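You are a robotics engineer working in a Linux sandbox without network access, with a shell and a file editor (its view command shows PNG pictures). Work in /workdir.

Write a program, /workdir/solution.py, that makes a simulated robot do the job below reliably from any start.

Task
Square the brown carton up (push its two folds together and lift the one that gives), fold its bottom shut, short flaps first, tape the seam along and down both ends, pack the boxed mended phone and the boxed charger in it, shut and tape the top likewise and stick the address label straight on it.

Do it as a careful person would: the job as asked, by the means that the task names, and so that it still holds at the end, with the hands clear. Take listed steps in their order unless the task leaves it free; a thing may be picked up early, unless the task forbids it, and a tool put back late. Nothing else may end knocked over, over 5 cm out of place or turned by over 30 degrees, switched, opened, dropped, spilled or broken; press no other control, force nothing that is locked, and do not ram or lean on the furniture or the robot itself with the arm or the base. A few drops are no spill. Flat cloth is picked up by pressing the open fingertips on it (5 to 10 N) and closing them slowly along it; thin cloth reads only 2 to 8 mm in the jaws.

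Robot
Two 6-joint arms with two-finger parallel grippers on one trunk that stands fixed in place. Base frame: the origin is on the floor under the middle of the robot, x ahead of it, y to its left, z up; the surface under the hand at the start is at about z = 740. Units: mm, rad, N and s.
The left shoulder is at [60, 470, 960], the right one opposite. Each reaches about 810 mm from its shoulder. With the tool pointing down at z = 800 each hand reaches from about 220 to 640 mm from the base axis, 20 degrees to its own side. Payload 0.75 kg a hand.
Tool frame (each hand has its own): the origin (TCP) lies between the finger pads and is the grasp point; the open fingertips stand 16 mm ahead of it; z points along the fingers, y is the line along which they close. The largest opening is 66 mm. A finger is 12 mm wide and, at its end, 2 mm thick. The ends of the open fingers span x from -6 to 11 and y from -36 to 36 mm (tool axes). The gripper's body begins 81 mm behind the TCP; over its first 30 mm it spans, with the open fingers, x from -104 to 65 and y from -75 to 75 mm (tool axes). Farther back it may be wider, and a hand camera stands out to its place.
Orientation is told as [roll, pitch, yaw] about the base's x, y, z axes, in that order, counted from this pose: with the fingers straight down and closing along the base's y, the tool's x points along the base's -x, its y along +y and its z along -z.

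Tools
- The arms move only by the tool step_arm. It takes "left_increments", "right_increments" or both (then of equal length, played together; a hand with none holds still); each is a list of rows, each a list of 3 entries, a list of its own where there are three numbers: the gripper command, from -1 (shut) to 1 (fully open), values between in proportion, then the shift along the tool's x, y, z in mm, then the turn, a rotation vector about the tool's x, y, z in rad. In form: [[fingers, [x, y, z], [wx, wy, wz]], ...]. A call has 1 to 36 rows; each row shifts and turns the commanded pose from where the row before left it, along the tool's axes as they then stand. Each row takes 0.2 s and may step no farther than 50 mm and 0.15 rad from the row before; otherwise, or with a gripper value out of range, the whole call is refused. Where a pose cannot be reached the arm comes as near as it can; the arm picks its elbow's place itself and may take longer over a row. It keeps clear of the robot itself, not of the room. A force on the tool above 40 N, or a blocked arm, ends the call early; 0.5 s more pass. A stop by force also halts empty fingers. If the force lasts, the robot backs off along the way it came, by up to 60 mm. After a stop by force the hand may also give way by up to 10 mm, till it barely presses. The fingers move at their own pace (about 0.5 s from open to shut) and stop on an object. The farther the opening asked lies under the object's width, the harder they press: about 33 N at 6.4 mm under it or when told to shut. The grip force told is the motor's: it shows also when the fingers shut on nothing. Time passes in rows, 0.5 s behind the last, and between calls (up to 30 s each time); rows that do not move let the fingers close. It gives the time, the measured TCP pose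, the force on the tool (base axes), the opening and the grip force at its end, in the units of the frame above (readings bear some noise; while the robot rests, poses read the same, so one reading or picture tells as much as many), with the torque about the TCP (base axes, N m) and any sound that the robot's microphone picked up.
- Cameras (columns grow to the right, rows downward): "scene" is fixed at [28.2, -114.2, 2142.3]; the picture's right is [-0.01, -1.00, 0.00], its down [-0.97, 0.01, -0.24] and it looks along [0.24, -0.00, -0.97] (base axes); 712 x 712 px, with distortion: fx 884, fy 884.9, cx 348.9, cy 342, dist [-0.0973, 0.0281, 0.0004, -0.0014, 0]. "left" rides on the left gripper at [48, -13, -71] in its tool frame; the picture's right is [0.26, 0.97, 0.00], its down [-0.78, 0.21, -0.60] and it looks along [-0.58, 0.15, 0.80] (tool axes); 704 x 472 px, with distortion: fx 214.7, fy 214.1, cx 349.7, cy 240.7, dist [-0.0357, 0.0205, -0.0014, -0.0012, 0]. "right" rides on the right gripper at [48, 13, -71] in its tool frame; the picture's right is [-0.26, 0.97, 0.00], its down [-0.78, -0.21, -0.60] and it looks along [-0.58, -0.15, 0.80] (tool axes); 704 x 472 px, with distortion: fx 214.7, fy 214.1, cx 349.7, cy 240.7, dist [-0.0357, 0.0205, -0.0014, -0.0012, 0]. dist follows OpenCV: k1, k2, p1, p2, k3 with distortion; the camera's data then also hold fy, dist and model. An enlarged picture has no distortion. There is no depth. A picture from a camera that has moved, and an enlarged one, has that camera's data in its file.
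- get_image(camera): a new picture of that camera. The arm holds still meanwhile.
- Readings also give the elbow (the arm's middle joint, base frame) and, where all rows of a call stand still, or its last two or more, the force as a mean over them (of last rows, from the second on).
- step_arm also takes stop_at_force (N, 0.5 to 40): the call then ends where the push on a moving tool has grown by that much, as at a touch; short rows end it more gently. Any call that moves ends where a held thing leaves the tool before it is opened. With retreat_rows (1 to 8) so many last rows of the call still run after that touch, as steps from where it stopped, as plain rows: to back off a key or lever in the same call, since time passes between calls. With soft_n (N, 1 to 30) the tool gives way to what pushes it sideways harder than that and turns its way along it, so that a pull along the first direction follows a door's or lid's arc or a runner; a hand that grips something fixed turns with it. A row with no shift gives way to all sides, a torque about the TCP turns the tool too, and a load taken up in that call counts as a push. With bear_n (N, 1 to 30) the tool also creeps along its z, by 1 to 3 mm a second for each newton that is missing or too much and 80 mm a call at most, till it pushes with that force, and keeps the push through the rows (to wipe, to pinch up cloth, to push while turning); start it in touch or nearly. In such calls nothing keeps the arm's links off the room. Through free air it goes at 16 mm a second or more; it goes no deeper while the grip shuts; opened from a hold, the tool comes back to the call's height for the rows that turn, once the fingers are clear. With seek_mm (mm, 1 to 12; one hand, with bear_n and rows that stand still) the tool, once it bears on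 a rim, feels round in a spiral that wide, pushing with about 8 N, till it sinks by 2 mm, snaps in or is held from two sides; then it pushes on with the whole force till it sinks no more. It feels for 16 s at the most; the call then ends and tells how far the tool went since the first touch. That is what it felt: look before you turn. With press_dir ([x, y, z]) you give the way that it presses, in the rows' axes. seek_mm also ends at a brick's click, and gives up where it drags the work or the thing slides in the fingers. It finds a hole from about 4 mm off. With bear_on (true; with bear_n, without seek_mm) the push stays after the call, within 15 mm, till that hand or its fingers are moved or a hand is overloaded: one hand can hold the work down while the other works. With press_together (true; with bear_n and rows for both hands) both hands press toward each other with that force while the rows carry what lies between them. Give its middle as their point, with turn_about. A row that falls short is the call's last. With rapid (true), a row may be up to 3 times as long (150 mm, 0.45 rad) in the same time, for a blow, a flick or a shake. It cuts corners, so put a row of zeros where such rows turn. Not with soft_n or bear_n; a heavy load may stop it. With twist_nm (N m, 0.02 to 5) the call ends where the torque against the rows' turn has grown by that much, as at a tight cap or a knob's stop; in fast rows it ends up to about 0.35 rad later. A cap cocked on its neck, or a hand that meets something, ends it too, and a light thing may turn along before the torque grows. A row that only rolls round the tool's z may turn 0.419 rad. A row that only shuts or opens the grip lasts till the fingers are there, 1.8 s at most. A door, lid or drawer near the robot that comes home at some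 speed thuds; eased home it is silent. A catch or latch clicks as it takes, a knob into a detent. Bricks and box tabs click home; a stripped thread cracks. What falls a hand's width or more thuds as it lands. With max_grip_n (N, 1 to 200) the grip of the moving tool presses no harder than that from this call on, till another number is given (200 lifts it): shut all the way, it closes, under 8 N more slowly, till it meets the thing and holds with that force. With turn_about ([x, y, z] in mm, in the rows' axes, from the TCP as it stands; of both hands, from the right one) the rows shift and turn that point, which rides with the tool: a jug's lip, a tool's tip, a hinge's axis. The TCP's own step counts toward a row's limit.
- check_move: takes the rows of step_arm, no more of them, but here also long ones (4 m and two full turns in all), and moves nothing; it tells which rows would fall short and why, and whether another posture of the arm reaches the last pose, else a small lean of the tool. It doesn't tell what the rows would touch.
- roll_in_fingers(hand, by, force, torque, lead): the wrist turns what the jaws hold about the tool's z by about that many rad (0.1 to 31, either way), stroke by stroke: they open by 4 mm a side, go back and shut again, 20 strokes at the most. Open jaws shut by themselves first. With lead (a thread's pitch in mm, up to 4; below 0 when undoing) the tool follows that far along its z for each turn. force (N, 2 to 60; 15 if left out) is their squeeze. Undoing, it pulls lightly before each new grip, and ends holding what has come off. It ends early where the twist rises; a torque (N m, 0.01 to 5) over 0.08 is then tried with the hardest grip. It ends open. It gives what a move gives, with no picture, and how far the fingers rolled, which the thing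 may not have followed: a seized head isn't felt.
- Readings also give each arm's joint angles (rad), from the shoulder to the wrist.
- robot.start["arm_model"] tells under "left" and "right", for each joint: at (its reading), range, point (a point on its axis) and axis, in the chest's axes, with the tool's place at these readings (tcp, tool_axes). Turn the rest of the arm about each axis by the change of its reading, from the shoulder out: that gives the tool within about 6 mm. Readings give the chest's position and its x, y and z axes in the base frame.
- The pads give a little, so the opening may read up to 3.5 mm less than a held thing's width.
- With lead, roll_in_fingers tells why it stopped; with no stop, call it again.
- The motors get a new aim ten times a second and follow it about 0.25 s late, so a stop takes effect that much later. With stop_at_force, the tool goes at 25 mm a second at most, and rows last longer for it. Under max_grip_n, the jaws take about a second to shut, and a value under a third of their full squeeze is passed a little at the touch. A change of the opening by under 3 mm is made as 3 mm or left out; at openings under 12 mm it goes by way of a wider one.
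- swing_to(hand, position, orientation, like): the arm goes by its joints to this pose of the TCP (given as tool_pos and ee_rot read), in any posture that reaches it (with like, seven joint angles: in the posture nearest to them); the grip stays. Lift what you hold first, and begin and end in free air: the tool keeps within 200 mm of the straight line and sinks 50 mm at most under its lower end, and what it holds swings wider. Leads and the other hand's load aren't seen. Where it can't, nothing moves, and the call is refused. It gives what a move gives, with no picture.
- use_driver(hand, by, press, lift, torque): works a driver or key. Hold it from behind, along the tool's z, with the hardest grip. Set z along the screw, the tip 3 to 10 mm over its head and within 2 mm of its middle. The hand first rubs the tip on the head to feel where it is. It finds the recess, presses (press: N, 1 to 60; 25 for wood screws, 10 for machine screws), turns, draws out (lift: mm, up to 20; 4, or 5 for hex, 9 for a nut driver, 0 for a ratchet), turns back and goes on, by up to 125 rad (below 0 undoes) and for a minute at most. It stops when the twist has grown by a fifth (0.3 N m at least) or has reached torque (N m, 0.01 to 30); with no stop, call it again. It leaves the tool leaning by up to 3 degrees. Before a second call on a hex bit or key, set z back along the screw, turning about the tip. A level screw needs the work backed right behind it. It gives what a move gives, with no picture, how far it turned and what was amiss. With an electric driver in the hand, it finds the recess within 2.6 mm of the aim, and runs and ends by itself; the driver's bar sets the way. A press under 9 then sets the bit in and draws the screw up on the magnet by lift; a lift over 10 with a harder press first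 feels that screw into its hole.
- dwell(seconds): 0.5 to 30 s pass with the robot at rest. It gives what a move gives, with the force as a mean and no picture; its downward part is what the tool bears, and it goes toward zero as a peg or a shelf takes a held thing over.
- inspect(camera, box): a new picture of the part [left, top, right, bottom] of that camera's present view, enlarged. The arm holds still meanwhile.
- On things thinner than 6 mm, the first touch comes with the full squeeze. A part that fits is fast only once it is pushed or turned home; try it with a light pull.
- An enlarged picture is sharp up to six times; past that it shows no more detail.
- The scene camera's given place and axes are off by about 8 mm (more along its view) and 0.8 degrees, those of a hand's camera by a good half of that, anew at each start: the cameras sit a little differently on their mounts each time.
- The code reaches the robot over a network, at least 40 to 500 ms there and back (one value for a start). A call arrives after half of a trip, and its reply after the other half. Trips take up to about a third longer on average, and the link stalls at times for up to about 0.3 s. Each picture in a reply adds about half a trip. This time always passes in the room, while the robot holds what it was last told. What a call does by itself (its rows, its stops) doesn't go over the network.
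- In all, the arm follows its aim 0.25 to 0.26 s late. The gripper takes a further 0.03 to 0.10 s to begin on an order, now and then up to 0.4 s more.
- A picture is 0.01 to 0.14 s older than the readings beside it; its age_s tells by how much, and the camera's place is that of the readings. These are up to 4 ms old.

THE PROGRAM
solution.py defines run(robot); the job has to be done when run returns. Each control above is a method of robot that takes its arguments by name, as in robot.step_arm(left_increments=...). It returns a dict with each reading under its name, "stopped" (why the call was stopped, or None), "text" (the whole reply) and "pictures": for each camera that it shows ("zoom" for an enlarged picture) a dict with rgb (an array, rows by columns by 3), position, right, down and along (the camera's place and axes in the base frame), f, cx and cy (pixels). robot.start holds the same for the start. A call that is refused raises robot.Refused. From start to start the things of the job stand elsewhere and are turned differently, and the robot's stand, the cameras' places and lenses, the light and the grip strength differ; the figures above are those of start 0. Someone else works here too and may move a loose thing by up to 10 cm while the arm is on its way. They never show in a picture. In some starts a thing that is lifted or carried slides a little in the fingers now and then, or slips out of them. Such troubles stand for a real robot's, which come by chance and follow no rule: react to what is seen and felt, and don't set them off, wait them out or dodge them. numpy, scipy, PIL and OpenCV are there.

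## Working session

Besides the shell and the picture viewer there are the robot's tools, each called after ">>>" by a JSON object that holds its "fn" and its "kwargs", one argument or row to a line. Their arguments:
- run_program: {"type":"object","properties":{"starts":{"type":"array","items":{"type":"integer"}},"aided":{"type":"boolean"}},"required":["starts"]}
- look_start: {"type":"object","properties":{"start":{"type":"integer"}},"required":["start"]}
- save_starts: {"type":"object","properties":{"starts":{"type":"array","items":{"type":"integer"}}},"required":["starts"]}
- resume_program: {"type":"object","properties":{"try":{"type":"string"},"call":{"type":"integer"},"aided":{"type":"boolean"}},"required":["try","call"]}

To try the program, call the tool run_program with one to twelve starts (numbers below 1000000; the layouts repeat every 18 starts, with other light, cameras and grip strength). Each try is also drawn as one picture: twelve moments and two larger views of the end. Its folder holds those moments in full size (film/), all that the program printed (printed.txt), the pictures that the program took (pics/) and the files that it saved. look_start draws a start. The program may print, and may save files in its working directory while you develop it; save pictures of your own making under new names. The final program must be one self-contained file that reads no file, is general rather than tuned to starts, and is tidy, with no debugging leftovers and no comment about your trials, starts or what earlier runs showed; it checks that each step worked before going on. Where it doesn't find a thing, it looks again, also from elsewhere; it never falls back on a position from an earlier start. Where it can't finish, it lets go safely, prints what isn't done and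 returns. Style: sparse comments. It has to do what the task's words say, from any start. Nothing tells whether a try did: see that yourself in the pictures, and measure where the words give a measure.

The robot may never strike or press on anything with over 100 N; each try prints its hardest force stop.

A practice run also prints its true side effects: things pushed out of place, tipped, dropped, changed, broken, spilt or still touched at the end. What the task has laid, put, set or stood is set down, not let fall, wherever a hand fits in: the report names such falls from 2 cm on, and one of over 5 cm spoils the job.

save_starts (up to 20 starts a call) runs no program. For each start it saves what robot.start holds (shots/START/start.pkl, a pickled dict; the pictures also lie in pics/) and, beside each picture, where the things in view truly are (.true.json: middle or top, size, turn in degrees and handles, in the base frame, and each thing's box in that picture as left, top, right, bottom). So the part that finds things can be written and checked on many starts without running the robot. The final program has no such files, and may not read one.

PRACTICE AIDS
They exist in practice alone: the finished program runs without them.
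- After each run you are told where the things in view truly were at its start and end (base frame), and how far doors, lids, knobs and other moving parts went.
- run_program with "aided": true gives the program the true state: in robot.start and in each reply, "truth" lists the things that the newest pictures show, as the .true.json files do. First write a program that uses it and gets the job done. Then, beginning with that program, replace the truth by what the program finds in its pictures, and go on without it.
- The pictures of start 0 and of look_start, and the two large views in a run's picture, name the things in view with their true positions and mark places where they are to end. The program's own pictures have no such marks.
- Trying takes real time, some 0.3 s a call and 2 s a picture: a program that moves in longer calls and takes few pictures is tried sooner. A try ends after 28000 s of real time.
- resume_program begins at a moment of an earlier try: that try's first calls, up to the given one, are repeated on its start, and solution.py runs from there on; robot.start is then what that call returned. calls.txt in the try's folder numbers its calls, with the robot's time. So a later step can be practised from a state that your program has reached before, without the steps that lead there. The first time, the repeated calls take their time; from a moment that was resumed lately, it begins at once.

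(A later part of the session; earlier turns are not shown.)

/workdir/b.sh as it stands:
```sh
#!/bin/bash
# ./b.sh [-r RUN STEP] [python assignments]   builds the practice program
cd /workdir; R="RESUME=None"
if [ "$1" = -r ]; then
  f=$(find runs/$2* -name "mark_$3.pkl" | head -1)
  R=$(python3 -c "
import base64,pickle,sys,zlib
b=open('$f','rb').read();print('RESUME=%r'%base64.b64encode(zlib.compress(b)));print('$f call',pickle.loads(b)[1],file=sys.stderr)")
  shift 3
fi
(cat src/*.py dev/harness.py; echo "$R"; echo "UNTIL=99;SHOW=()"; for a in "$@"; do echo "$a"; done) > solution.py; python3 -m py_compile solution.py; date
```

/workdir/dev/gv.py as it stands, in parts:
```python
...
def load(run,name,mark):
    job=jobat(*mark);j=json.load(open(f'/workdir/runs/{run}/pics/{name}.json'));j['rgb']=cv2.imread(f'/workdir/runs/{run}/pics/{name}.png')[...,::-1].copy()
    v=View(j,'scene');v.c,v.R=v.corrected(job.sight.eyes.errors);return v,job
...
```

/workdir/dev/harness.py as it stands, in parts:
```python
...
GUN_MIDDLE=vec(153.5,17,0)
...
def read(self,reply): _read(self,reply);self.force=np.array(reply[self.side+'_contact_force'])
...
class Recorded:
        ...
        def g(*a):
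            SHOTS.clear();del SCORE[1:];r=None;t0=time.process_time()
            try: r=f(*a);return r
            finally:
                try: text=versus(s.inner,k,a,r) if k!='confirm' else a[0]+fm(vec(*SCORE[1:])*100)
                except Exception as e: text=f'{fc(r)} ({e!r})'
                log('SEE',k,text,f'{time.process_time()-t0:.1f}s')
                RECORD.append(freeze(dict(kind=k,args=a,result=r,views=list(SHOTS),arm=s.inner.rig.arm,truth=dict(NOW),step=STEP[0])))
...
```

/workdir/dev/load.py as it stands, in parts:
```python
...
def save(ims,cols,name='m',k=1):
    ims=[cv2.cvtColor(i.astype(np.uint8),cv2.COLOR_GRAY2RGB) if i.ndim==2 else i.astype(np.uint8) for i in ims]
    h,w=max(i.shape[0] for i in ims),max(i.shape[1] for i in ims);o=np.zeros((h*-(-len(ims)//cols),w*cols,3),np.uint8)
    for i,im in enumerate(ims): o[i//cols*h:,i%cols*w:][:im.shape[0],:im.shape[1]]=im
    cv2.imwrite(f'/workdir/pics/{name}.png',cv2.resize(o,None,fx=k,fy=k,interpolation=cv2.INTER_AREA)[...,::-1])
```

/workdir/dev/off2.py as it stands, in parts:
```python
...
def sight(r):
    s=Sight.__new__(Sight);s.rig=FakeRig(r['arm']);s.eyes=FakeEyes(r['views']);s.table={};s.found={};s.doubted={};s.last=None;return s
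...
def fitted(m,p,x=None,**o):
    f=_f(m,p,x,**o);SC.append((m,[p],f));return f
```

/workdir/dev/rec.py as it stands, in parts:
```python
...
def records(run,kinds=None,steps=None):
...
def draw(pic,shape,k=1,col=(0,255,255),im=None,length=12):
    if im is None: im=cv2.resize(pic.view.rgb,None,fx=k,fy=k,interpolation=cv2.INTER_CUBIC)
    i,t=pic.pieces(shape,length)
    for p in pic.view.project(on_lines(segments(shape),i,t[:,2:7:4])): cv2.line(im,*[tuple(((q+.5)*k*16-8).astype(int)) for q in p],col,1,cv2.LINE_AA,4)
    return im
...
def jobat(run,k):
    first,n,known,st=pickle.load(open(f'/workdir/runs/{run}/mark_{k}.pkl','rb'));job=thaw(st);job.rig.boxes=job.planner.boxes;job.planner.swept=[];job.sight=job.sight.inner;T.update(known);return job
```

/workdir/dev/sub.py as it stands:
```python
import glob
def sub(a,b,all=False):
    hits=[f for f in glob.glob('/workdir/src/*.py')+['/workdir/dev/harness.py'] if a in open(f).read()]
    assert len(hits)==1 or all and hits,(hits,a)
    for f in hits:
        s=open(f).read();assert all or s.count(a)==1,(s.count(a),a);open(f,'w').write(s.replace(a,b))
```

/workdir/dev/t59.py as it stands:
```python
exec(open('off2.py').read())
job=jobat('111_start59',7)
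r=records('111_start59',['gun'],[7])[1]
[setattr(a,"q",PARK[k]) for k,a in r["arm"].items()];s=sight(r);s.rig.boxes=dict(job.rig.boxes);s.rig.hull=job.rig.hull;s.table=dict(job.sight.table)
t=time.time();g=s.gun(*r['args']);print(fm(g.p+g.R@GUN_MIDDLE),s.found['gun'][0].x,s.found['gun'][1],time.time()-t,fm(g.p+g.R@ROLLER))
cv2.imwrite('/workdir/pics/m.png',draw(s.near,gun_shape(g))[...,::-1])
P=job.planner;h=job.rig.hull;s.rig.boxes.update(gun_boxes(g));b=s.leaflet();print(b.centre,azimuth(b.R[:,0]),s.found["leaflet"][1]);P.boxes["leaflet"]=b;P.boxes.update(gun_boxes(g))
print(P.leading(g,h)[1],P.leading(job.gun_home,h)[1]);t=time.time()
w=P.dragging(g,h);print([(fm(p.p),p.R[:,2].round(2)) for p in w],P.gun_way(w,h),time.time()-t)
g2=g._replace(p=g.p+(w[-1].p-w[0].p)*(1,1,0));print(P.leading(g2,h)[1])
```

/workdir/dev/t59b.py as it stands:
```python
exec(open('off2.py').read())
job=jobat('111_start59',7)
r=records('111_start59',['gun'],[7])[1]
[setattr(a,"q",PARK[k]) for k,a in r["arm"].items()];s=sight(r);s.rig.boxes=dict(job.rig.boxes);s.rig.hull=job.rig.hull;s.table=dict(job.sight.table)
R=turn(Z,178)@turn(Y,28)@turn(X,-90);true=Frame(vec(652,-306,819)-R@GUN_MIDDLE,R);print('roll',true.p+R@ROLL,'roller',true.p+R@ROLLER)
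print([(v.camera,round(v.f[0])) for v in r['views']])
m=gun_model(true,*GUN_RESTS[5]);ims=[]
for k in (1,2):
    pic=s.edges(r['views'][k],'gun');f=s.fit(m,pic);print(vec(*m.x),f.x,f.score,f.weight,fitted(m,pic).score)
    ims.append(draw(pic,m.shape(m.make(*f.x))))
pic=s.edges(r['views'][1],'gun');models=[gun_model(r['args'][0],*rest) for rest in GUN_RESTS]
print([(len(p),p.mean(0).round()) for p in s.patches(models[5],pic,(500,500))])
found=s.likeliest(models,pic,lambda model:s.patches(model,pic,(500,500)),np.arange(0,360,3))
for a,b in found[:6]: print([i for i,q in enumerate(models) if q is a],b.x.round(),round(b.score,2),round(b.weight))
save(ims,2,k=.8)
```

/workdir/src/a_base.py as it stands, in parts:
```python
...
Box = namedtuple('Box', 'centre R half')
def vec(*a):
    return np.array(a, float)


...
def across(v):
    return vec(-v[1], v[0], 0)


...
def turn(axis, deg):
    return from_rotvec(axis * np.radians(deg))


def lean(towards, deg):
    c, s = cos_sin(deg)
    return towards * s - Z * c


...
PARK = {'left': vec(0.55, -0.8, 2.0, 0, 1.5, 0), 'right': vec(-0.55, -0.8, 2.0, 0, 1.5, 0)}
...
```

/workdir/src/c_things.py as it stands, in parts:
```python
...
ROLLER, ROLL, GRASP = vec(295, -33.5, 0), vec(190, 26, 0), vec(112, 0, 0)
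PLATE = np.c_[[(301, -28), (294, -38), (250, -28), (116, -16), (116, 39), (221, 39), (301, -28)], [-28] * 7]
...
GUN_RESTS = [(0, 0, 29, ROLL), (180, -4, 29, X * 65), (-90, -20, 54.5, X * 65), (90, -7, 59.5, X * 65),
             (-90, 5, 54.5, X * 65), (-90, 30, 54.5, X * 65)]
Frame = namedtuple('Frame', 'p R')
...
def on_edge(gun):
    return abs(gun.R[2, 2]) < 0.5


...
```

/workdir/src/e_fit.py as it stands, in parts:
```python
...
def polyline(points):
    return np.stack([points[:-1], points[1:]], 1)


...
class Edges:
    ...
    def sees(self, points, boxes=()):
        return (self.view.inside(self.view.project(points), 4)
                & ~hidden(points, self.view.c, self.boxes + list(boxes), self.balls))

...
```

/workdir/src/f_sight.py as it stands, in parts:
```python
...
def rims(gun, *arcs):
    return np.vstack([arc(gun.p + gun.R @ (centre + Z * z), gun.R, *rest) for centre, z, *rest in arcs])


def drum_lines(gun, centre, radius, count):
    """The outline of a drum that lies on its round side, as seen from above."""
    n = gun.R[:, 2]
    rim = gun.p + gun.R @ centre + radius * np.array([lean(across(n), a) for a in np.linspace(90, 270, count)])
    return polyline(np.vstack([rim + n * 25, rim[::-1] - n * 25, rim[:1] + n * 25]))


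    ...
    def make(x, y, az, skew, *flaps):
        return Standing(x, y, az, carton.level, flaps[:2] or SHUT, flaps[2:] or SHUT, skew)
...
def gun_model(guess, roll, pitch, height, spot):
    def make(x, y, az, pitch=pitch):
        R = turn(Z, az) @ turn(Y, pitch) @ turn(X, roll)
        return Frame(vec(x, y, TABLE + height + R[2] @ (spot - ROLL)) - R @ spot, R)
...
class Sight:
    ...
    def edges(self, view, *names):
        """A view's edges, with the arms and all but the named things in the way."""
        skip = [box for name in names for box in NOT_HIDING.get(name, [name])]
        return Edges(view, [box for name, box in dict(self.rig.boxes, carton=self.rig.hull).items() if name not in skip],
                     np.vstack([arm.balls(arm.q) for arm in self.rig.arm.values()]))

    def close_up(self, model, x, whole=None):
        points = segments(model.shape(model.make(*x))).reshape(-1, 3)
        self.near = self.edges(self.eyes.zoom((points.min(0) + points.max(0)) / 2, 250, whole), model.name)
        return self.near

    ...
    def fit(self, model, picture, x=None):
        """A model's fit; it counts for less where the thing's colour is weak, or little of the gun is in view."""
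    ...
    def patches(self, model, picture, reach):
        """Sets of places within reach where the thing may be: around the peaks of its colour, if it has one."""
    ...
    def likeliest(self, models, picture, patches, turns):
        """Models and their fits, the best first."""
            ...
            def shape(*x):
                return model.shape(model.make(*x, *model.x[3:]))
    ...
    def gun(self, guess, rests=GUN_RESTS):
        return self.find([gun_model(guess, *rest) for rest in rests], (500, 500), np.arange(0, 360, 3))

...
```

View /workdir/pics/m.png

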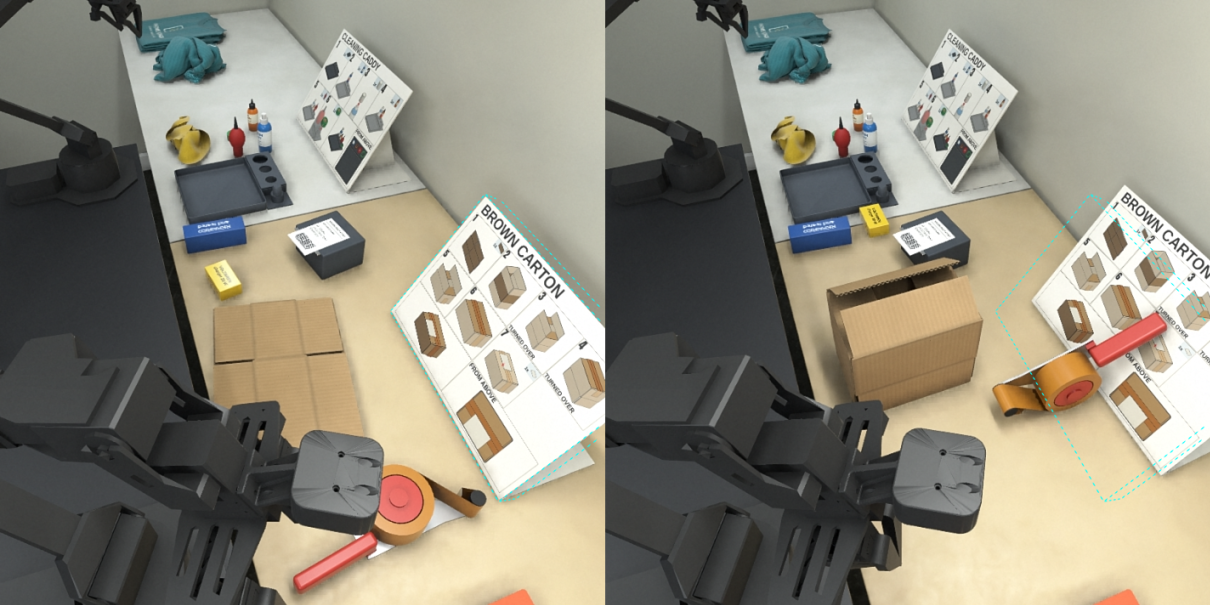

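```bash
cd /workdir/dev; cat >> t59b.py <<'E'
near=s.close_up(found[0][0],found[0][1].x,pic.view)
for a,b in found[:3]: f=s.fit(a,near,b.x);print(f.x,f.score,f.weight)
E
python3 t59b.py
```

```text
roll [ 624.  -305.   793.9] roller [ 503.4 -300.8  797.2]
[('scene', 1138), ('scene', 611), ('scene', 1294), ('right', 215), ('right', 340), ('left', 215), ('left', 759), ('left', 215), ('left', 525), ('right', 215), ('right', 346), ('right', 215), ('right', 341)]
[ 722.1 -308.4  178.    30. ] [ 723.9 -310.1  178.9   27.7] 0.4724696781461562 34.1688310556849 0.4724696781461562
[ 722.1 -308.4  178.    30. ] [ 724.1 -310.1  178.7   28. ] 0.40570136338214907 30.20389223688302 0.40570136338214907
[(466, array([ 708., -323.,  900.])), (171, array([ 566., -382.,  900.])), (109, array([ 475., -644.,  900.]))]
[2] [ 815. -255.  362.] 0.51 28
[5] [ 726. -305.  182.   21.] 0.5 38
[2] [ 789. -260.  362.] 0.5 28
[5] [ 723. -311.  178.   28.] 0.48 35
[4] [ 751. -286.  190.    3.] 0.47 31
[4] [ 739. -291.  188.    6.] 0.47 32
[ 817.5 -253.7  362.3] 0.1548567333351787 10.672047540385357
[ 724.4 -309.8  178.9   27.6] 0.3432540585870413 21.398822260772818
[ 789.5 -259.2  362. ] 0.1111284765610889 8.449560617505103
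```

```bash
cd /workdir; python3 - <<'E'
import sys
sys.path.insert(0,'dev')
from sub import sub
sub("""Shape = namedtuple('Shape', 'boxes lines', defaults=(np.zeros((0, 2, 3)),))""",
    """Shape = namedtuple('Shape', 'boxes lines fills', defaults=(np.zeros((0, 2, 3)), []))  # fills hide, but show no edges""")
sub("self.sees(points, shape.boxes).all(1)","self.sees(points, shape.boxes + shape.fills).all(1)")
sub('''def drum_lines(gun, centre, radius, count):
    """The outline of a drum that lies on its round side, as seen from above."""
    n = gun.R[:, 2]
    rim = gun.p + gun.R @ centre + radius * np.array([lean(across(n), a) for a in np.linspace(90, 270, count)])
    return polyline(np.vstack([rim + n * 25, rim[::-1] - n * 25, rim[:1] + n * 25]))


def gun_shape(gun):
    plate = polyline(gun.p + PLATE @ gun.R.T)
    if on_edge(gun):
        lines = [plate, drum_lines(gun, ROLL, 54.5, 8), drum_lines(gun, ROLLER, 12.5, 3)]
''','''def gun_shape(gun):
    plate, fills = polyline(gun.p + PLATE @ gun.R.T), []
    if on_edge(gun):
        lines = [plate, rims(gun, (ROLL, 25, 54.5, 24), (ROLL, -25, 54.5, 24), (ROLL, 25, 37.6, 18), (ROLLER, 26, 12.5, 7))]
        fills = [Box(gun.p + gun.R @ ROLL, gun.R @ turn(Z, a), vec(50, 20, 24.8)) for a in range(0, 180, 30)]
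        fills += [Box(gun.p + gun.R @ vec(168, 11, -27.5), gun.R, vec(51, 26, 0.6))]
''')
sub("vec(64.5, 10.8, 16.5))], np.vstack(lines))","vec(64.5, 10.8, 16.5))], np.vstack(lines), fills)")
E
cd dev; cat > edge.py <<'E'
exec(open('off2.py').read())
ims=[]
for d in sorted(glob.glob('/workdir/runs/*/record.pkl')):
    run=d.split('/')[-2]
    if int(run[:3])<86: continue
    raw=pickle.load(open(d,'rb'))
    want=[i for i,f in enumerate(raw) if f[0]['kind']=='gun' and abs(f[0]['truth'].get('red tape gun',{'tilt':0})['tilt']-90)<20]
    if not want: continue
    try: rs=[r for r in records(run,['gun']) if r['i']==want[0]]
    except Exception as e: print(run,'skip',e);continue
    r=rs[0];t=r['truth']['red tape gun']
    marks=sorted(int(f.split('_')[-1][:-4]) for f in glob.glob(os.path.dirname(d)+'/mark_*.pkl'))
    job=jobat(run,max([k for k in marks if k<=r['step']+(r['step'] in(7,17))] or marks[:1]))
    [setattr(a,"q",PARK[k]) for k,a in r["arm"].items()]
    s=sight(r);s.rig.boxes=dict(job.rig.boxes);s.rig.hull=job.rig.hull;s.table=dict(job.sight.table);t0=time.time()
    try: g=s.gun(r['args'][0])
    except Failed: print(run,'NOT FOUND',t);continue
    was=None if r['result'] is None else (r['result'].p+r['result'].R@GUN_MIDDLE-t['centre']).round()
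    print(run,r['i'],t['centre'],t['yaw'],'err',(g.p+g.R@GUN_MIDDLE-t['centre']).round(),'was',was,s.found['gun'][0].x.round(),'sc',round(s.found['gun'][1],2),round(time.time()-t0),flush=True)
    ims.append(draw(s.near,gun_shape(g)))
save(ims[-6:],3,k=.6)
E
python3 edge.py
```

```text
095_start28 41 [347.0, -456.0, 786.0] -31.0 err [ 3. -2.  0.] was [ 3. -2.  0.] [ 277. -413.  329.] sc 0.48 10
096_start28 0 [347.0, -456.0, 786.0] -31.0 err [ 3. -2.  0.] was [ 3. -2.  0.] [ 277. -413.  329.] sc 0.48 10
097_start28 0 [347.0, -456.0, 786.0] -31.0 err [ 3. -2.  0.] was [ 3. -2.  0.] [ 277. -413.  329.] sc 0.48 10
101_start34 11 [323.0, -344.0, 786.0] -30.0 err [1. 4. 0.] was [1. 3. 0.] [ 250. -297.  330.] sc 0.46 21
107_start101 4 [264.0, -540.0, 789.0] -59.0 err [ 9.  4. -1.] was [8. 6. 1.] [ 228. -460.  301.  -23.] sc 0.56 21
111_start59 28 [652.0, -306.0, 819.0] 178.0 err [ 1. -4.  2.] was None [ 721. -312.  178.   30.] sc 0.54 14
```

View /workdir/pics/m.png

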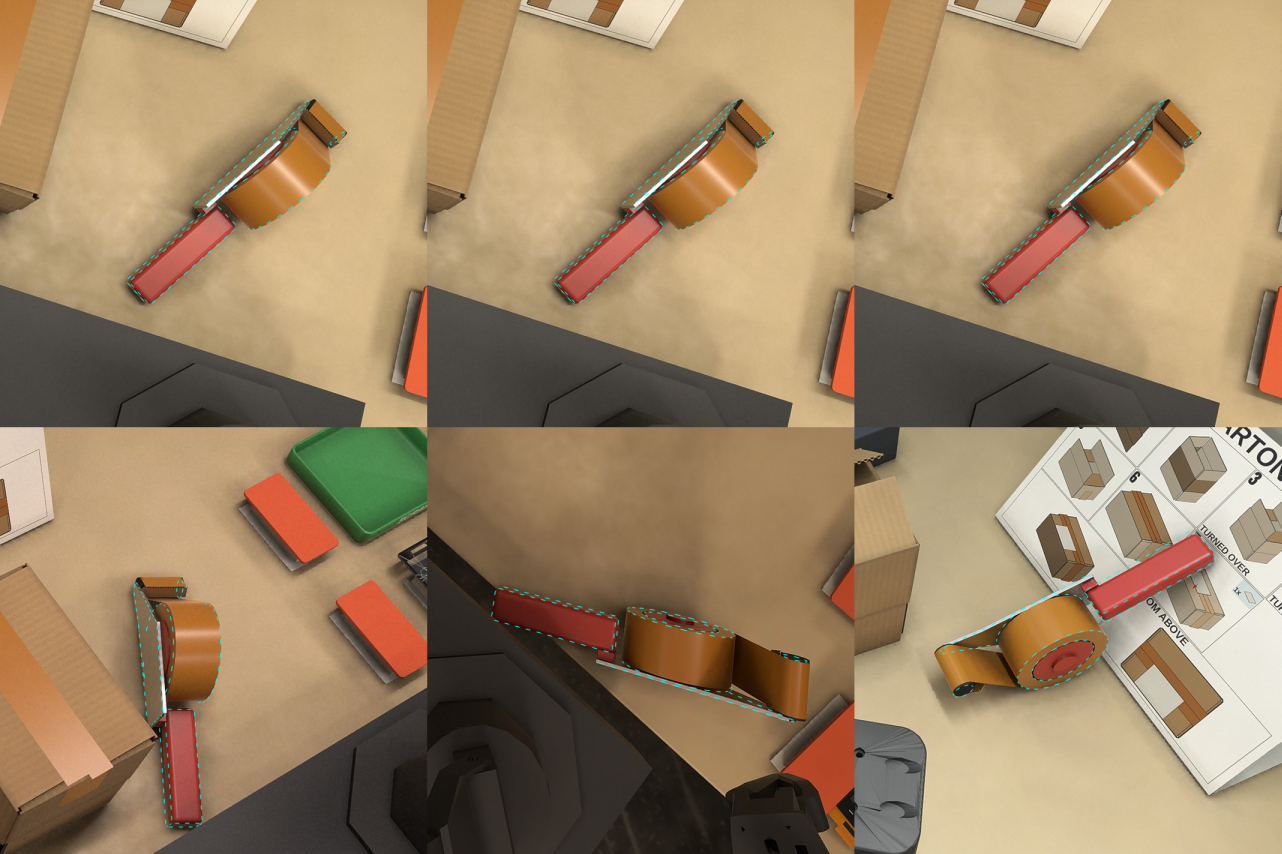

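```bash
cd /workdir/dev; python3 t59.py; sed -i 's/^        s=sight(r);s.rig.boxes/        [setattr(a,"q",PARK[k]) for k,a in r["arm"].items()]\n        s=sight(r);s.rig.boxes/' regress.py; timeout 500 python3 regress.py gun '087*' '098*' '100*' '101*' '102*' '103*' '104*' '109*' '110*' '111_start6*' 2>&1 | tail -40; cd ..; sed -n 218,232p runs/111_start59/calls.txt | cut -c1-120; ./b.sh -r 111_start59 7 'SYNC=229' 'UNTIL=9'
```

```text
[653 -310 821] [ 720.5 -312.4  178.2   30.3] 0.5357517631955164 13.665634870529175 [505 -306 793]
[ 795.9 -284.3  863.2] 2.4074513278738916 0.6488893217657715
27.75493193315696 0.0
[('[505 -306 799]', array([ 0.3, -0. , -0.9])), ('[436 -346 890]', array([ 0.3, -0. , -0.9])), ('[367 -386 890]', array([ 0.3, -0. , -0.9]))] 2.4708426774644896 1.4960553646087646
0.0
098_start30 100 err 9 was 7 sc 0.47 tilt 176
098_start34 46 err 3 was 3 sc 0.58 tilt 0
101_start34 11 err 4 was 3 sc 0.46 tilt 90
101_start34 13 err 5 was 4 sc 0.43 tilt 90
101_start34 17 err 3 was 3 sc 0.67 tilt 0
  [elsewhere]  [elsewhere]  [elsewhere]  [elsewhere]  [elsewhere]110_start56 56 NOT FOUND; was True [415.0, -294.0, 769.0] 0
110_start56 58 err 1 was None sc 0.54 tilt 0
110_start56 61 err 3 was 3 sc 0.53 tilt 0
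218 522.8 s step_arm
219 526.6 s step_arm
220 531.6 s step_arm
221 531.8 s get_image
222 534.6 s step_arm
223 535.6 s swing_to
224 538.1 s step_arm
225 539.1 s swing_to
226 541.9 s step_arm
227 549.7 s step_arm
228 550.6 s swing_to
229 555.7 s step_arm
230 556.7 s swing_to
231 556.9 s inspect
232 557.2 s get_image
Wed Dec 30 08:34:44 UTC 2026runs/111_start59/mark_7.pkl call 205
```

>>> {"fn": "resume_program", "kwargs": {
  "try": "111_start59",
  "call": 229,
  "aided": true
}}

```text
start 59: the program ran to its end; ended at 881 s after 169 calls; force stops 0; side effects: none; picture: runs/112_start59/film.png
truly, at the start (base frame, mm): brown carton middle [355.0, -84.0, 742.0], turned -102.0 degrees; boxed mended phone middle [306.0, 251.0, 765.0], turned 176.0 degrees; brown carton inside top [311.0, -75.0, 818.0], turned -102.0 degrees; boxed charger middle [292.0, 110.0, 755.0], turned -80.0 degrees; address label middle [512.0, 115.0, 815.0], turned -79.0 degrees; label feeder middle [537.0, 120.0, 777.0], turned -79.0 degrees; grey caddy middle [391.0, 440.0, 764.0], turned -90.0 degrees; brown carton left bottom flap middle [279.0, -32.0, 748.0], turned to 0.0 degrees (shut 90.0, open 0.0); brown carton front bottom flap middle [268.0, -66.0, 742.0], turned to 0.0 degrees (shut 90.0, open 0.0); brown carton left wall middle [362.0, -50.0, 748.0], turned to 2.0 degrees (shut 90.0, open 0.0); brown carton back bottom flap middle [237.0, -213.0, 751.0], turned to 0.0 degrees (shut 90.0, open 0.0); brown carton back wall middle [324.0, -231.0, 751.0], turned to 178.0 degrees (shut 90.0, open 0.0); brown carton right bottom flap middle [233.0, -248.0, 744.0], turned to -0.0 degrees (shut 90.0, open 0.0); brown carton left top flap middle [445.0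, -68.0, 748.0], turned to 0.0 degrees (shut 90.0, open 0.0); brown carton right wall middle [316.0, -266.0, 744.0], turned to 2.0 degrees (shut 90.0, open 0.0); brown carton front top flap middle [442.0, -103.0, 742.0], turned to 0.0 degrees (shut 90.0, open 0.0)
truly, at the end (base frame, mm): brown carton middle [376.0, -217.0, 866.0], turned 2.0 degrees; boxed mended phone middle [306.0, 251.0, 765.0], turned 176.0 degrees; brown carton inside top [373.0, -141.0, 911.0], turned 2.0 degrees; boxed charger middle [443.0, 272.0, 755.0], turned -90.0 degrees; address label middle [512.0, 115.0, 815.0], turned -79.0 degrees; orange press pad middle [315.0, -654.0, 767.0], turned -90.0 degrees; press pad rest middle [315.0, -654.0, 752.0], turned -90.0 degrees; red dust blower middle [450.0, 605.0, 800.0], turned -90.0 degrees; bare display middle [308.0, -758.0, 766.0], turned -90.0 degrees; cracked black glass middle [324.0, -758.0, 768.0], turned -90.0 degrees; red tape gun middle [389.0, -471.0, 769.0], turned 11.0 degrees
truly, parts that move: brown carton left bottom flap turns from 90 (shut) to 0 (open) degrees: 0 at the start, 0 to 154.9 on the way, 93.7 at the end; brown carton front bottom flap turns from 90 (shut) to 0 (open) degrees: 0 at the start, -0.1 to 90.5 on the way, 90.3 at the end; brown carton left wall turns from 90 (shut) to 0 (open) degrees: 2 at the start, 2 to 135 on the way, 88.5 at the end; brown carton back bottom flap turns from 90 (shut) to 0 (open) degrees: 0 at the start, -1.1 to 90.5 on the way, 90.4 at the end; brown carton back wall turns from 90 (shut) to 0 (open) degrees: 178 at the start, 45 to 178 on the way, 91.5 at the end; brown carton right bottom flap turns from 90 (shut) to 0 (open) degrees: -0 at the start, -0.5 to 152.9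 on the way, 92.9 at the end; brown carton left top flap turns from 90 (shut) to 0 (open) degrees: 0 at the start, 0 to 6.2 on the way, 1.2 at the end; brown carton right wall turns from 90 (shut) to 0 (open) degrees: 2 at the start, 2 to 135 on the way, 88.5 at the end
calls 398 cpu 78
```

```bash
cd /workdir; grep "SEE gun" runs/110_start56/log.txt | cut -c1-140; d=$(ls -d runs/112*); cut -c1-150 $d/log.txt | head -70
```

```text
237 SEE gun [392 -370 769] 9 n1 t0 sc0.62 true[394 -371 769] 10 tilt0 0.1s
343 SEE gun [389 -366 769] 11 n1 t0 sc0.64 true[391 -367 769] 11 tilt0 0.1s
347 SEE gun [389 -366 769] 11 n1 t0 sc0.60 true[391 -367 769] 11 tilt0 0.1s
384 SEE gun [419 -365 769] 9 n1 t0 sc0.64 true[421 -366 769] 9 tilt0 11.3s
388 SEE gun [419 -365 769] 9 n1 t0 sc0.63 true[421 -366 769] 9 tilt0 0.1s
423 SEE gun [413 -294 769] -28 n1 t0 sc0.59 true[415 -294 769] -29 tilt0 15.8s
458 SEE gun None 35.7s
464 SEE gun [199 -248 766] 149 n-1 t0 sc0.40 true[350 -332 769] -29 tilt0 10.9s
480 SEE gun [350 -383 769] 5 n1 t0 sc0.68 true[352 -385 769] 5 tilt0 10.2s
495 SEE gun [377 -375 769] 9 n1 t0 sc0.65 true[379 -376 769] 10 tilt0 11.3s
499 SEE gun [377 -374 769] 9 n1 t0 sc0.63 true[379 -376 769] 10 tilt0 0.1s
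539 SEE gun [412 -365 769] 11 n1 t0 sc0.61 true[415 -366 769] 10 tilt0 22.2s
545 SEE gun [413 -365 769] 10 n1 t0 sc0.63 true[415 -366 769] 10 tilt0 0.1s
579 SEE gun [391 -373 769] 10 n1 t0 sc0.63 true[393 -374 769] 10 tilt0 0.1s
583 SEE gun [391 -373 769] 10 n1 t0 sc0.65 true[393 -374 769] 10 tilt0 0.1s
620 SEE gun [467 -351 769] 11 n1 t0 sc0.59 true[469 -352 769] 11 tilt0 11.8s
634 SEE gun [378 -373 769] 8 n1 t0 sc0.63 true[380 -374 769] 9 tilt0 0.1s
229 ==== STEP 7 tape the bottom
231 step 2 t558 l[226 571 1143] e[-0 -0 1] F[1 0 -4] Ty0.04 g66.0  
234 step 2 t561 r[221 -575 1139] e[0 -1 -0] F[-2 2 -4] Ty0.15 g0.0  
238 SEE gun [652 -310 821] 178 n0 t-1 sc0.54 true[394 -471 769] 10 tilt0 14.9s
241 SEE leaflet Box(centre=array([ 794.72937239, -284.7308382 ,  863.15100355]), R=array([[ 0.87411387, -0.0340054 ,  0.48452923],
       [ 0.02974179,  0.99942165,  0.01648615],
       [-0.48480962,  0.        ,  0.87461971]]), half=array([ 24., 212., 154.])) 1.2s
242 step 1 t583 r[220 -574 1137] e[-1 -0 -2] F[0 0 2] Ty0.07 g66.0  
243 step 31 t590 r[506 -302 877] e[1 3 -0] F[-5 -2 0] Ty0.11 g66.0  
245 SEE confirm gun[58] 0.1s
246 step 6 t593 r[505 -306 797] e[-0 -1 -1] F[2 0 2] Ty0.15 g66.0  
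247 step 1 t595 r[505 -305 796] e[-0 -0 -2] F[-1 -0 3] Ty-0.17 g53.9  
248 step 18 t599 r[344 -306 888] e[-1 -1 -2] F[6 3 -3] Ty0.23 g53.9  
249 step 1 t600 r[344 -306 890] e[-1 -1 0] F[3 1 -3] Ty-0.12 g66.0  
250 step 3 t602 r[338 -303 971] e[-1 2 1] F[-2 0 -3] Ty-0.13 g66.0  
251 step 31 t609 r[220 -573 1143] e[-0 2 5] F[2 -0 -0] Ty-0.15 g66.0  
255 SEE gun [461 -325 790] 174 n0 t-1 sc0.46 true[458 -318 789] 175 tilt90 5.9s
258 SEE leaflet Box(centre=array([ 797.48766556, -294.04946721,  863.15100355]), R=array([[ 0.8739042 , -0.04044112,  0.48441301],
       [ 0.0353706 ,  0.99918192,  0.01960625],
       [-0.48480962,  0.        ,  0.87461971]]), half=array([ 24., 212., 154.])) 0.8s
259 step 1 t620 r[219 -573 1138] e[-1 1 -1] F[-1 -0 1] Ty0.05 g56.1  
260 step 19 t624 r[569 -337 859] e[1 -2 -0] F[-8 -3 1] Ty0.12 g56.1  
262 SEE confirm gun[44] 0.1s
263 step 6 t628 r[569 -335 779] e[1 0 -0] F[2 -1 1] Ty0.13 g56.1  
264 step 1 t629 r[569 -335 778] e[1 0 -1] F[-5 -2 5] Ty-0.26 g33.7  
265 step 8 t632 r[564 -365 793] e[-1 -1 -4] F[1 0 -1] Ty-0.31 g33.7  
266 step 1 t633 r[562 -365 793] e[-3 -0 -4] F[-4 1 2] Ty-0.10 g55.7  
267 step 3 t634 r[567 -414 858] e[-1 1 -2] F[-1 1 -2] Ty-0.10 g55.7  
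268 step 16 t638 r[218 -573 1140] e[-3 1 1] F[2 -2 3] Ty-0.12 g55.7  
272 SEE gun [461 -414 766] -132 n-1 t0 sc0.46 true[458 -412 767] -131 tilt176 8.4s
275 SEE leaflet Box(centre=array([ 795.42282083, -284.64094565,  863.15100355]), R=array([[ 0.87425132, -0.02902103,  0.48460542],
       [ 0.02538236,  0.9995788 ,  0.01406967],
       [-0.48480962,  0.        ,  0.87461971]]), half=array([ 24., 212., 154.])) 0.8s
276 step 18 t655 r[540 -353 838] e[1 -0 -1] F[-7 -2 0] Ty0.14 g55.7  
278 SEE confirm gun[48] 0.0s
279 step 6 t658 r[537 -353 758] e[-2 -1 -1] F[0 0 1] Ty0.14 g55.7  
280 step 1 t660 r[537 -353 756] e[-2 -1 -3] F[2 0 5] Ty0.22 g22.0  
281 step 36 t668 r[530 -439 1055] e[0 -1 -5] F[-9 -0 -8] Ty-0.25 g21.8  
282 step 36 t676 r[307 -509 893] e[1 -1 -0] F[1 0 2] Ty-0.01 g22.0  
283 step 13 t679 r[286 -512 777] e[3 -0 3] F[0 -1 19] Ty0.27 g22.0  
284 step 1 t681 r[281 -512 772] e[-2 -0 -2] F[2 -0 2] Ty0.10 g55.9  
285 step 3 t682 r[285 -513 853] e[2 -1 -1] F[-1 0 -4] Ty-0.11 g55.9  
286 step 9 t684 r[219 -576 1142] e[-2 -2 3] F[0 -1 -3] Ty-0.10 g55.9  
290 SEE gun [373 -476 769] 13 n1 t0 sc0.52 true[372 -474 769] 13 tilt0 16.2s
291 SEE carton S(378,-145,2) z916 s[96 93] l[51 53] k2.1 sc0.73 err[3 -2 0] true k1.5 1.0s
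292 step 35 t712 l[325 -140 994] e[1 -0 1] F[-4 10 -3] Ty0.06 g66.0  
294 SEE confirm carton[71] 0.1s
295 step 8 t716 l[325 -138 935] e[0 2 0] F[2 -6 16] Ty-0.04 g65.8  
296 step 1 t716 r[219 -574 1137] e[-1 0 -2] F[1 0 1] Ty0.06 g66.0  
297 step 10 t719 r[337 -506 850] e[0 -3 1] F[1 0 2] Ty0.13 g66.0  
299 SEE confirm gun[50] 0.1s
300 step 6 t722 r[335 -502 767] e[-2 0 -2] F[2 0 3] Ty0.13 g66.0  
301 step 1 t724 r[334 -502 766] e[-2 0 -3] F[0 -0 5] Ty0.13 g21.8  
302 step 15 t728 r[373 -471 873] e[-2 -1 -2] F[1 1 -1] Ty0.05 g21.8  
303 step 20 t732 r[395 -359 1101] e[-2 1 -6] F[0 -1 -8] Ty0.11 g21.8  
304 SEE held_gun [-1 0 0 0 0 0] sc0.65 true[-1 -0 2 -0 1 -0] roller err[-2 -3 1] 0.4s
305 step 4 t735 r[497 -288 1136] e[-4 2 -0] F[-6 0 -5] Ty0.09 g21.8  
306 step 4 t736 r[557 -172 1159] e[-1 0 -0] F[-9 -2 -6] Ty0.06 g21.8  
307 step 1 t737 r[562 -137 1165] e[1 3 0] F[-10 -4 -6] Ty0.06 g21.8  
308 step 3 t739 r[558 -137 1072] e[-4 2 -3] F[1 0 -2] Ty0.06 g21.8  
310 SEE held_gun [-1 0 -0 0 0 -0] sc0.61 true[-2 -1 3 0 1 0] roller err[2 -6 2] 0.5s
311 step 3 t742 r[546 -141 1051] e[-0 -2 2] F[9 3 -6] Ty0.09 g21.8  
312 SEE held_gun [-0 0 -0 0 0 0] sc0.61 true[-3 -2 3 -0 1 -0] roller err[1 -4 2] 0.5s
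313 step 3 t744 r[538 -140 1051] e[0 -1 2] F[10 2 -6] Ty0.10 g21.8  
314 step 2 t745 r[535 -139 1047] e[0 1 -2] F[11 2 -6] Ty-0.23 g21.8  
315 step 1 t746 r[535 -139 1047] e[5 1 -3] F[12 1 -6] Ty-0.74 g21.8  
316 step 1 t747 r[535 -139 1048] e[6 1 -3] F[6 1 -6] Ty-0.79 g22.2  
317 step 1 t748 r[535 -139 1048] e[6 1 -3] F[4 1 -7] Ty-0.89 g23.1  
318 step 1 t749 r[535 -139 1048] e[9 1 -4] F[6 1 -6] Ty-0.93 g23.5  
319 step 4 t750 r[535 -139 1065] e[7 -0 -2] F[4 0 -8] Ty-0.75 g23.8 rip 
```

```bash
cd /workdir; cd dev; cat > t56.py <<'E'
exec(open('off2.py').read())
job=jobat('110_start56',10)
r=[r for r in records('110_start56',['gun']) if r['i']==56][0]
print([(v.camera,round(v.f[0])) for v in r['views']])
[setattr(a,"q",PARK[k]) for k,a in r["arm"].items()]
s=sight(r);s.rig.boxes=dict(job.rig.boxes);s.rig.hull=job.rig.hull;s.table=dict(job.sight.table)
true=Frame(vec(415,-294,769)-turn(Z,-29)@GUN_MIDDLE,turn(Z,-29))
m=gun_model(true,*GUN_RESTS[0]);ims=[]
for k,v in enumerate(r['views']):
    pic=s.edges(v,'gun');f=s.fit(m,pic);print(k,vec(*m.x),f.x,round(f.score,2),round(f.weight),round(fitted(m,pic).score,2))
    ims.append(draw(pic,m.shape(m.make(*f.x))))
pic=s.edges(r['views'][1],'gun');models=[gun_model(r['args'][0],*rest) for rest in GUN_RESTS]
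print([(len(p),p.mean(0).round()) for p in s.patches(models[0],pic,(500,500))])
found=s.likeliest(models,pic,lambda model:s.patches(model,pic,(500,500)),np.arange(0,360,3))
for a,b in found[:8]: print([i for i,q in enumerate(models) if q is a],b.x.round(),round(b.score,2),round(b.weight))
save(ims[1:],3,k=.6)
E
python3 t56.py
```

```text
[('scene', 1569), ('scene', 622), ('scene', 1613), ('right', 215), ('right', 278)]
0 [ 451.3 -303.8  -29. ] [ 450.4 -303.   -29.7] 0.0 30 0.72
1 [ 451.3 -303.8  -29. ] [ 450.3 -303.4  -29.7] 0.0 26 0.68
2 [ 451.3 -303.8  -29. ] [ 450.5 -303.   -29.8] 0.0 29 0.72
3 [ 451.3 -303.8  -29. ] [ 449.2 -302.4  -27.6] 0.6 40 0.6
4 [ 451.3 -303.8  -29. ] [ 449.2 -302.5  -27.7] 0.6 39 0.6
[(227, array([ 453., -319.,  789.])), (460, array([ 476., -536.,  789.])), (240, array([ 330., -525.,  789.])), (117, array([ 268., -231.,  789.]))]
[3] [ 310. -537.  173.] 0.22 11
[4] [ 441. -485.  184.    5.] 0.17 13
[0] [ 453. -526.  357.] 0.14 11
[4] [ 281. -484.  356.    5.] 0.14 10
[2] [ 473. -311.   85.] 0.14 6
[1] [ 484. -318.   53.] 0.12 8
[1] [ 368. -527.  363.] 0.12 14
[4] [ 465. -484.  183.    5.] 0.11 9
```

View /workdir/pics/m.png

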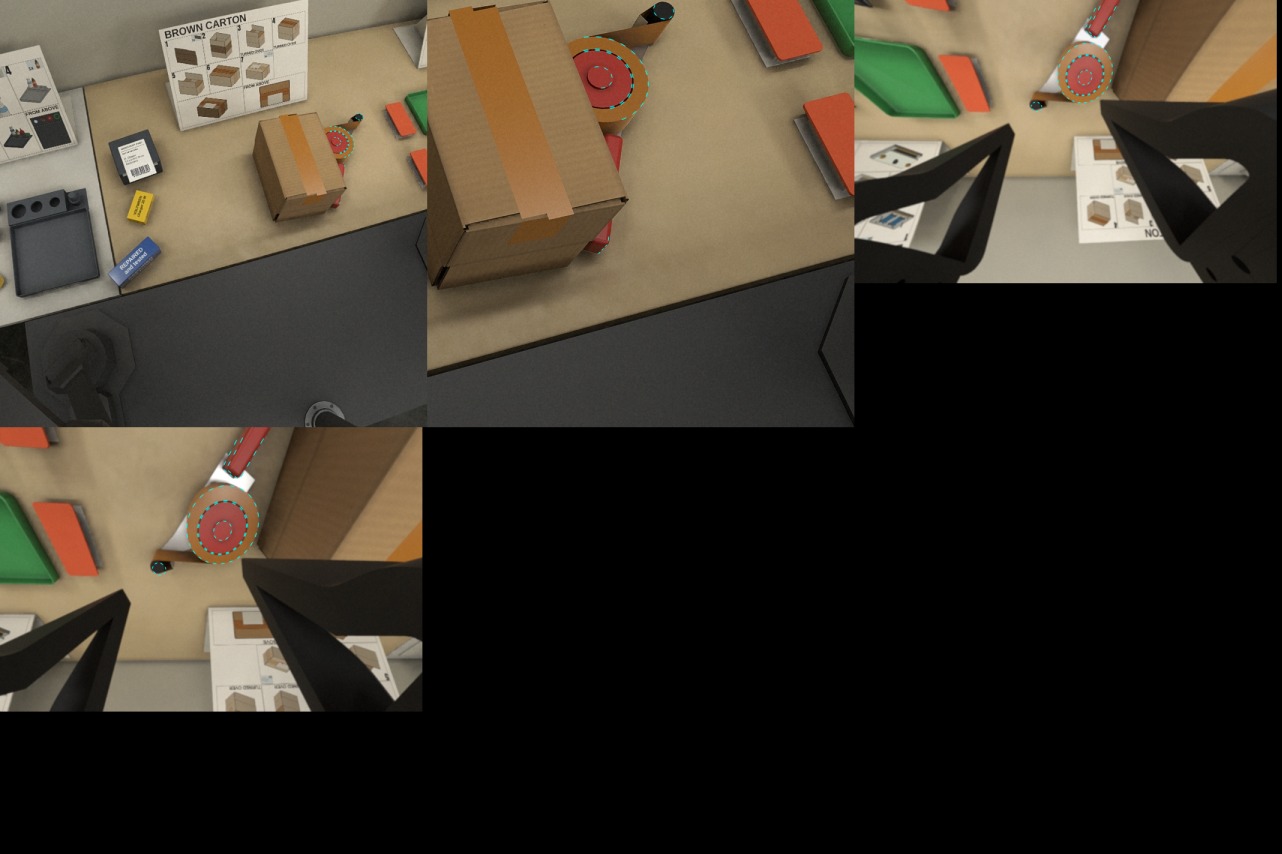

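```bash
cd /workdir; cat src/*.py > solution.py; python3 -m py_compile solution.py; wc -l solution.py; grep -n "pickle\|open(\|truth\|drum_lines" solution.py; awk 'length>130' solution.py | wc -l; cp solution.py final_113.py
```

```text
2480 solution.py
0
```

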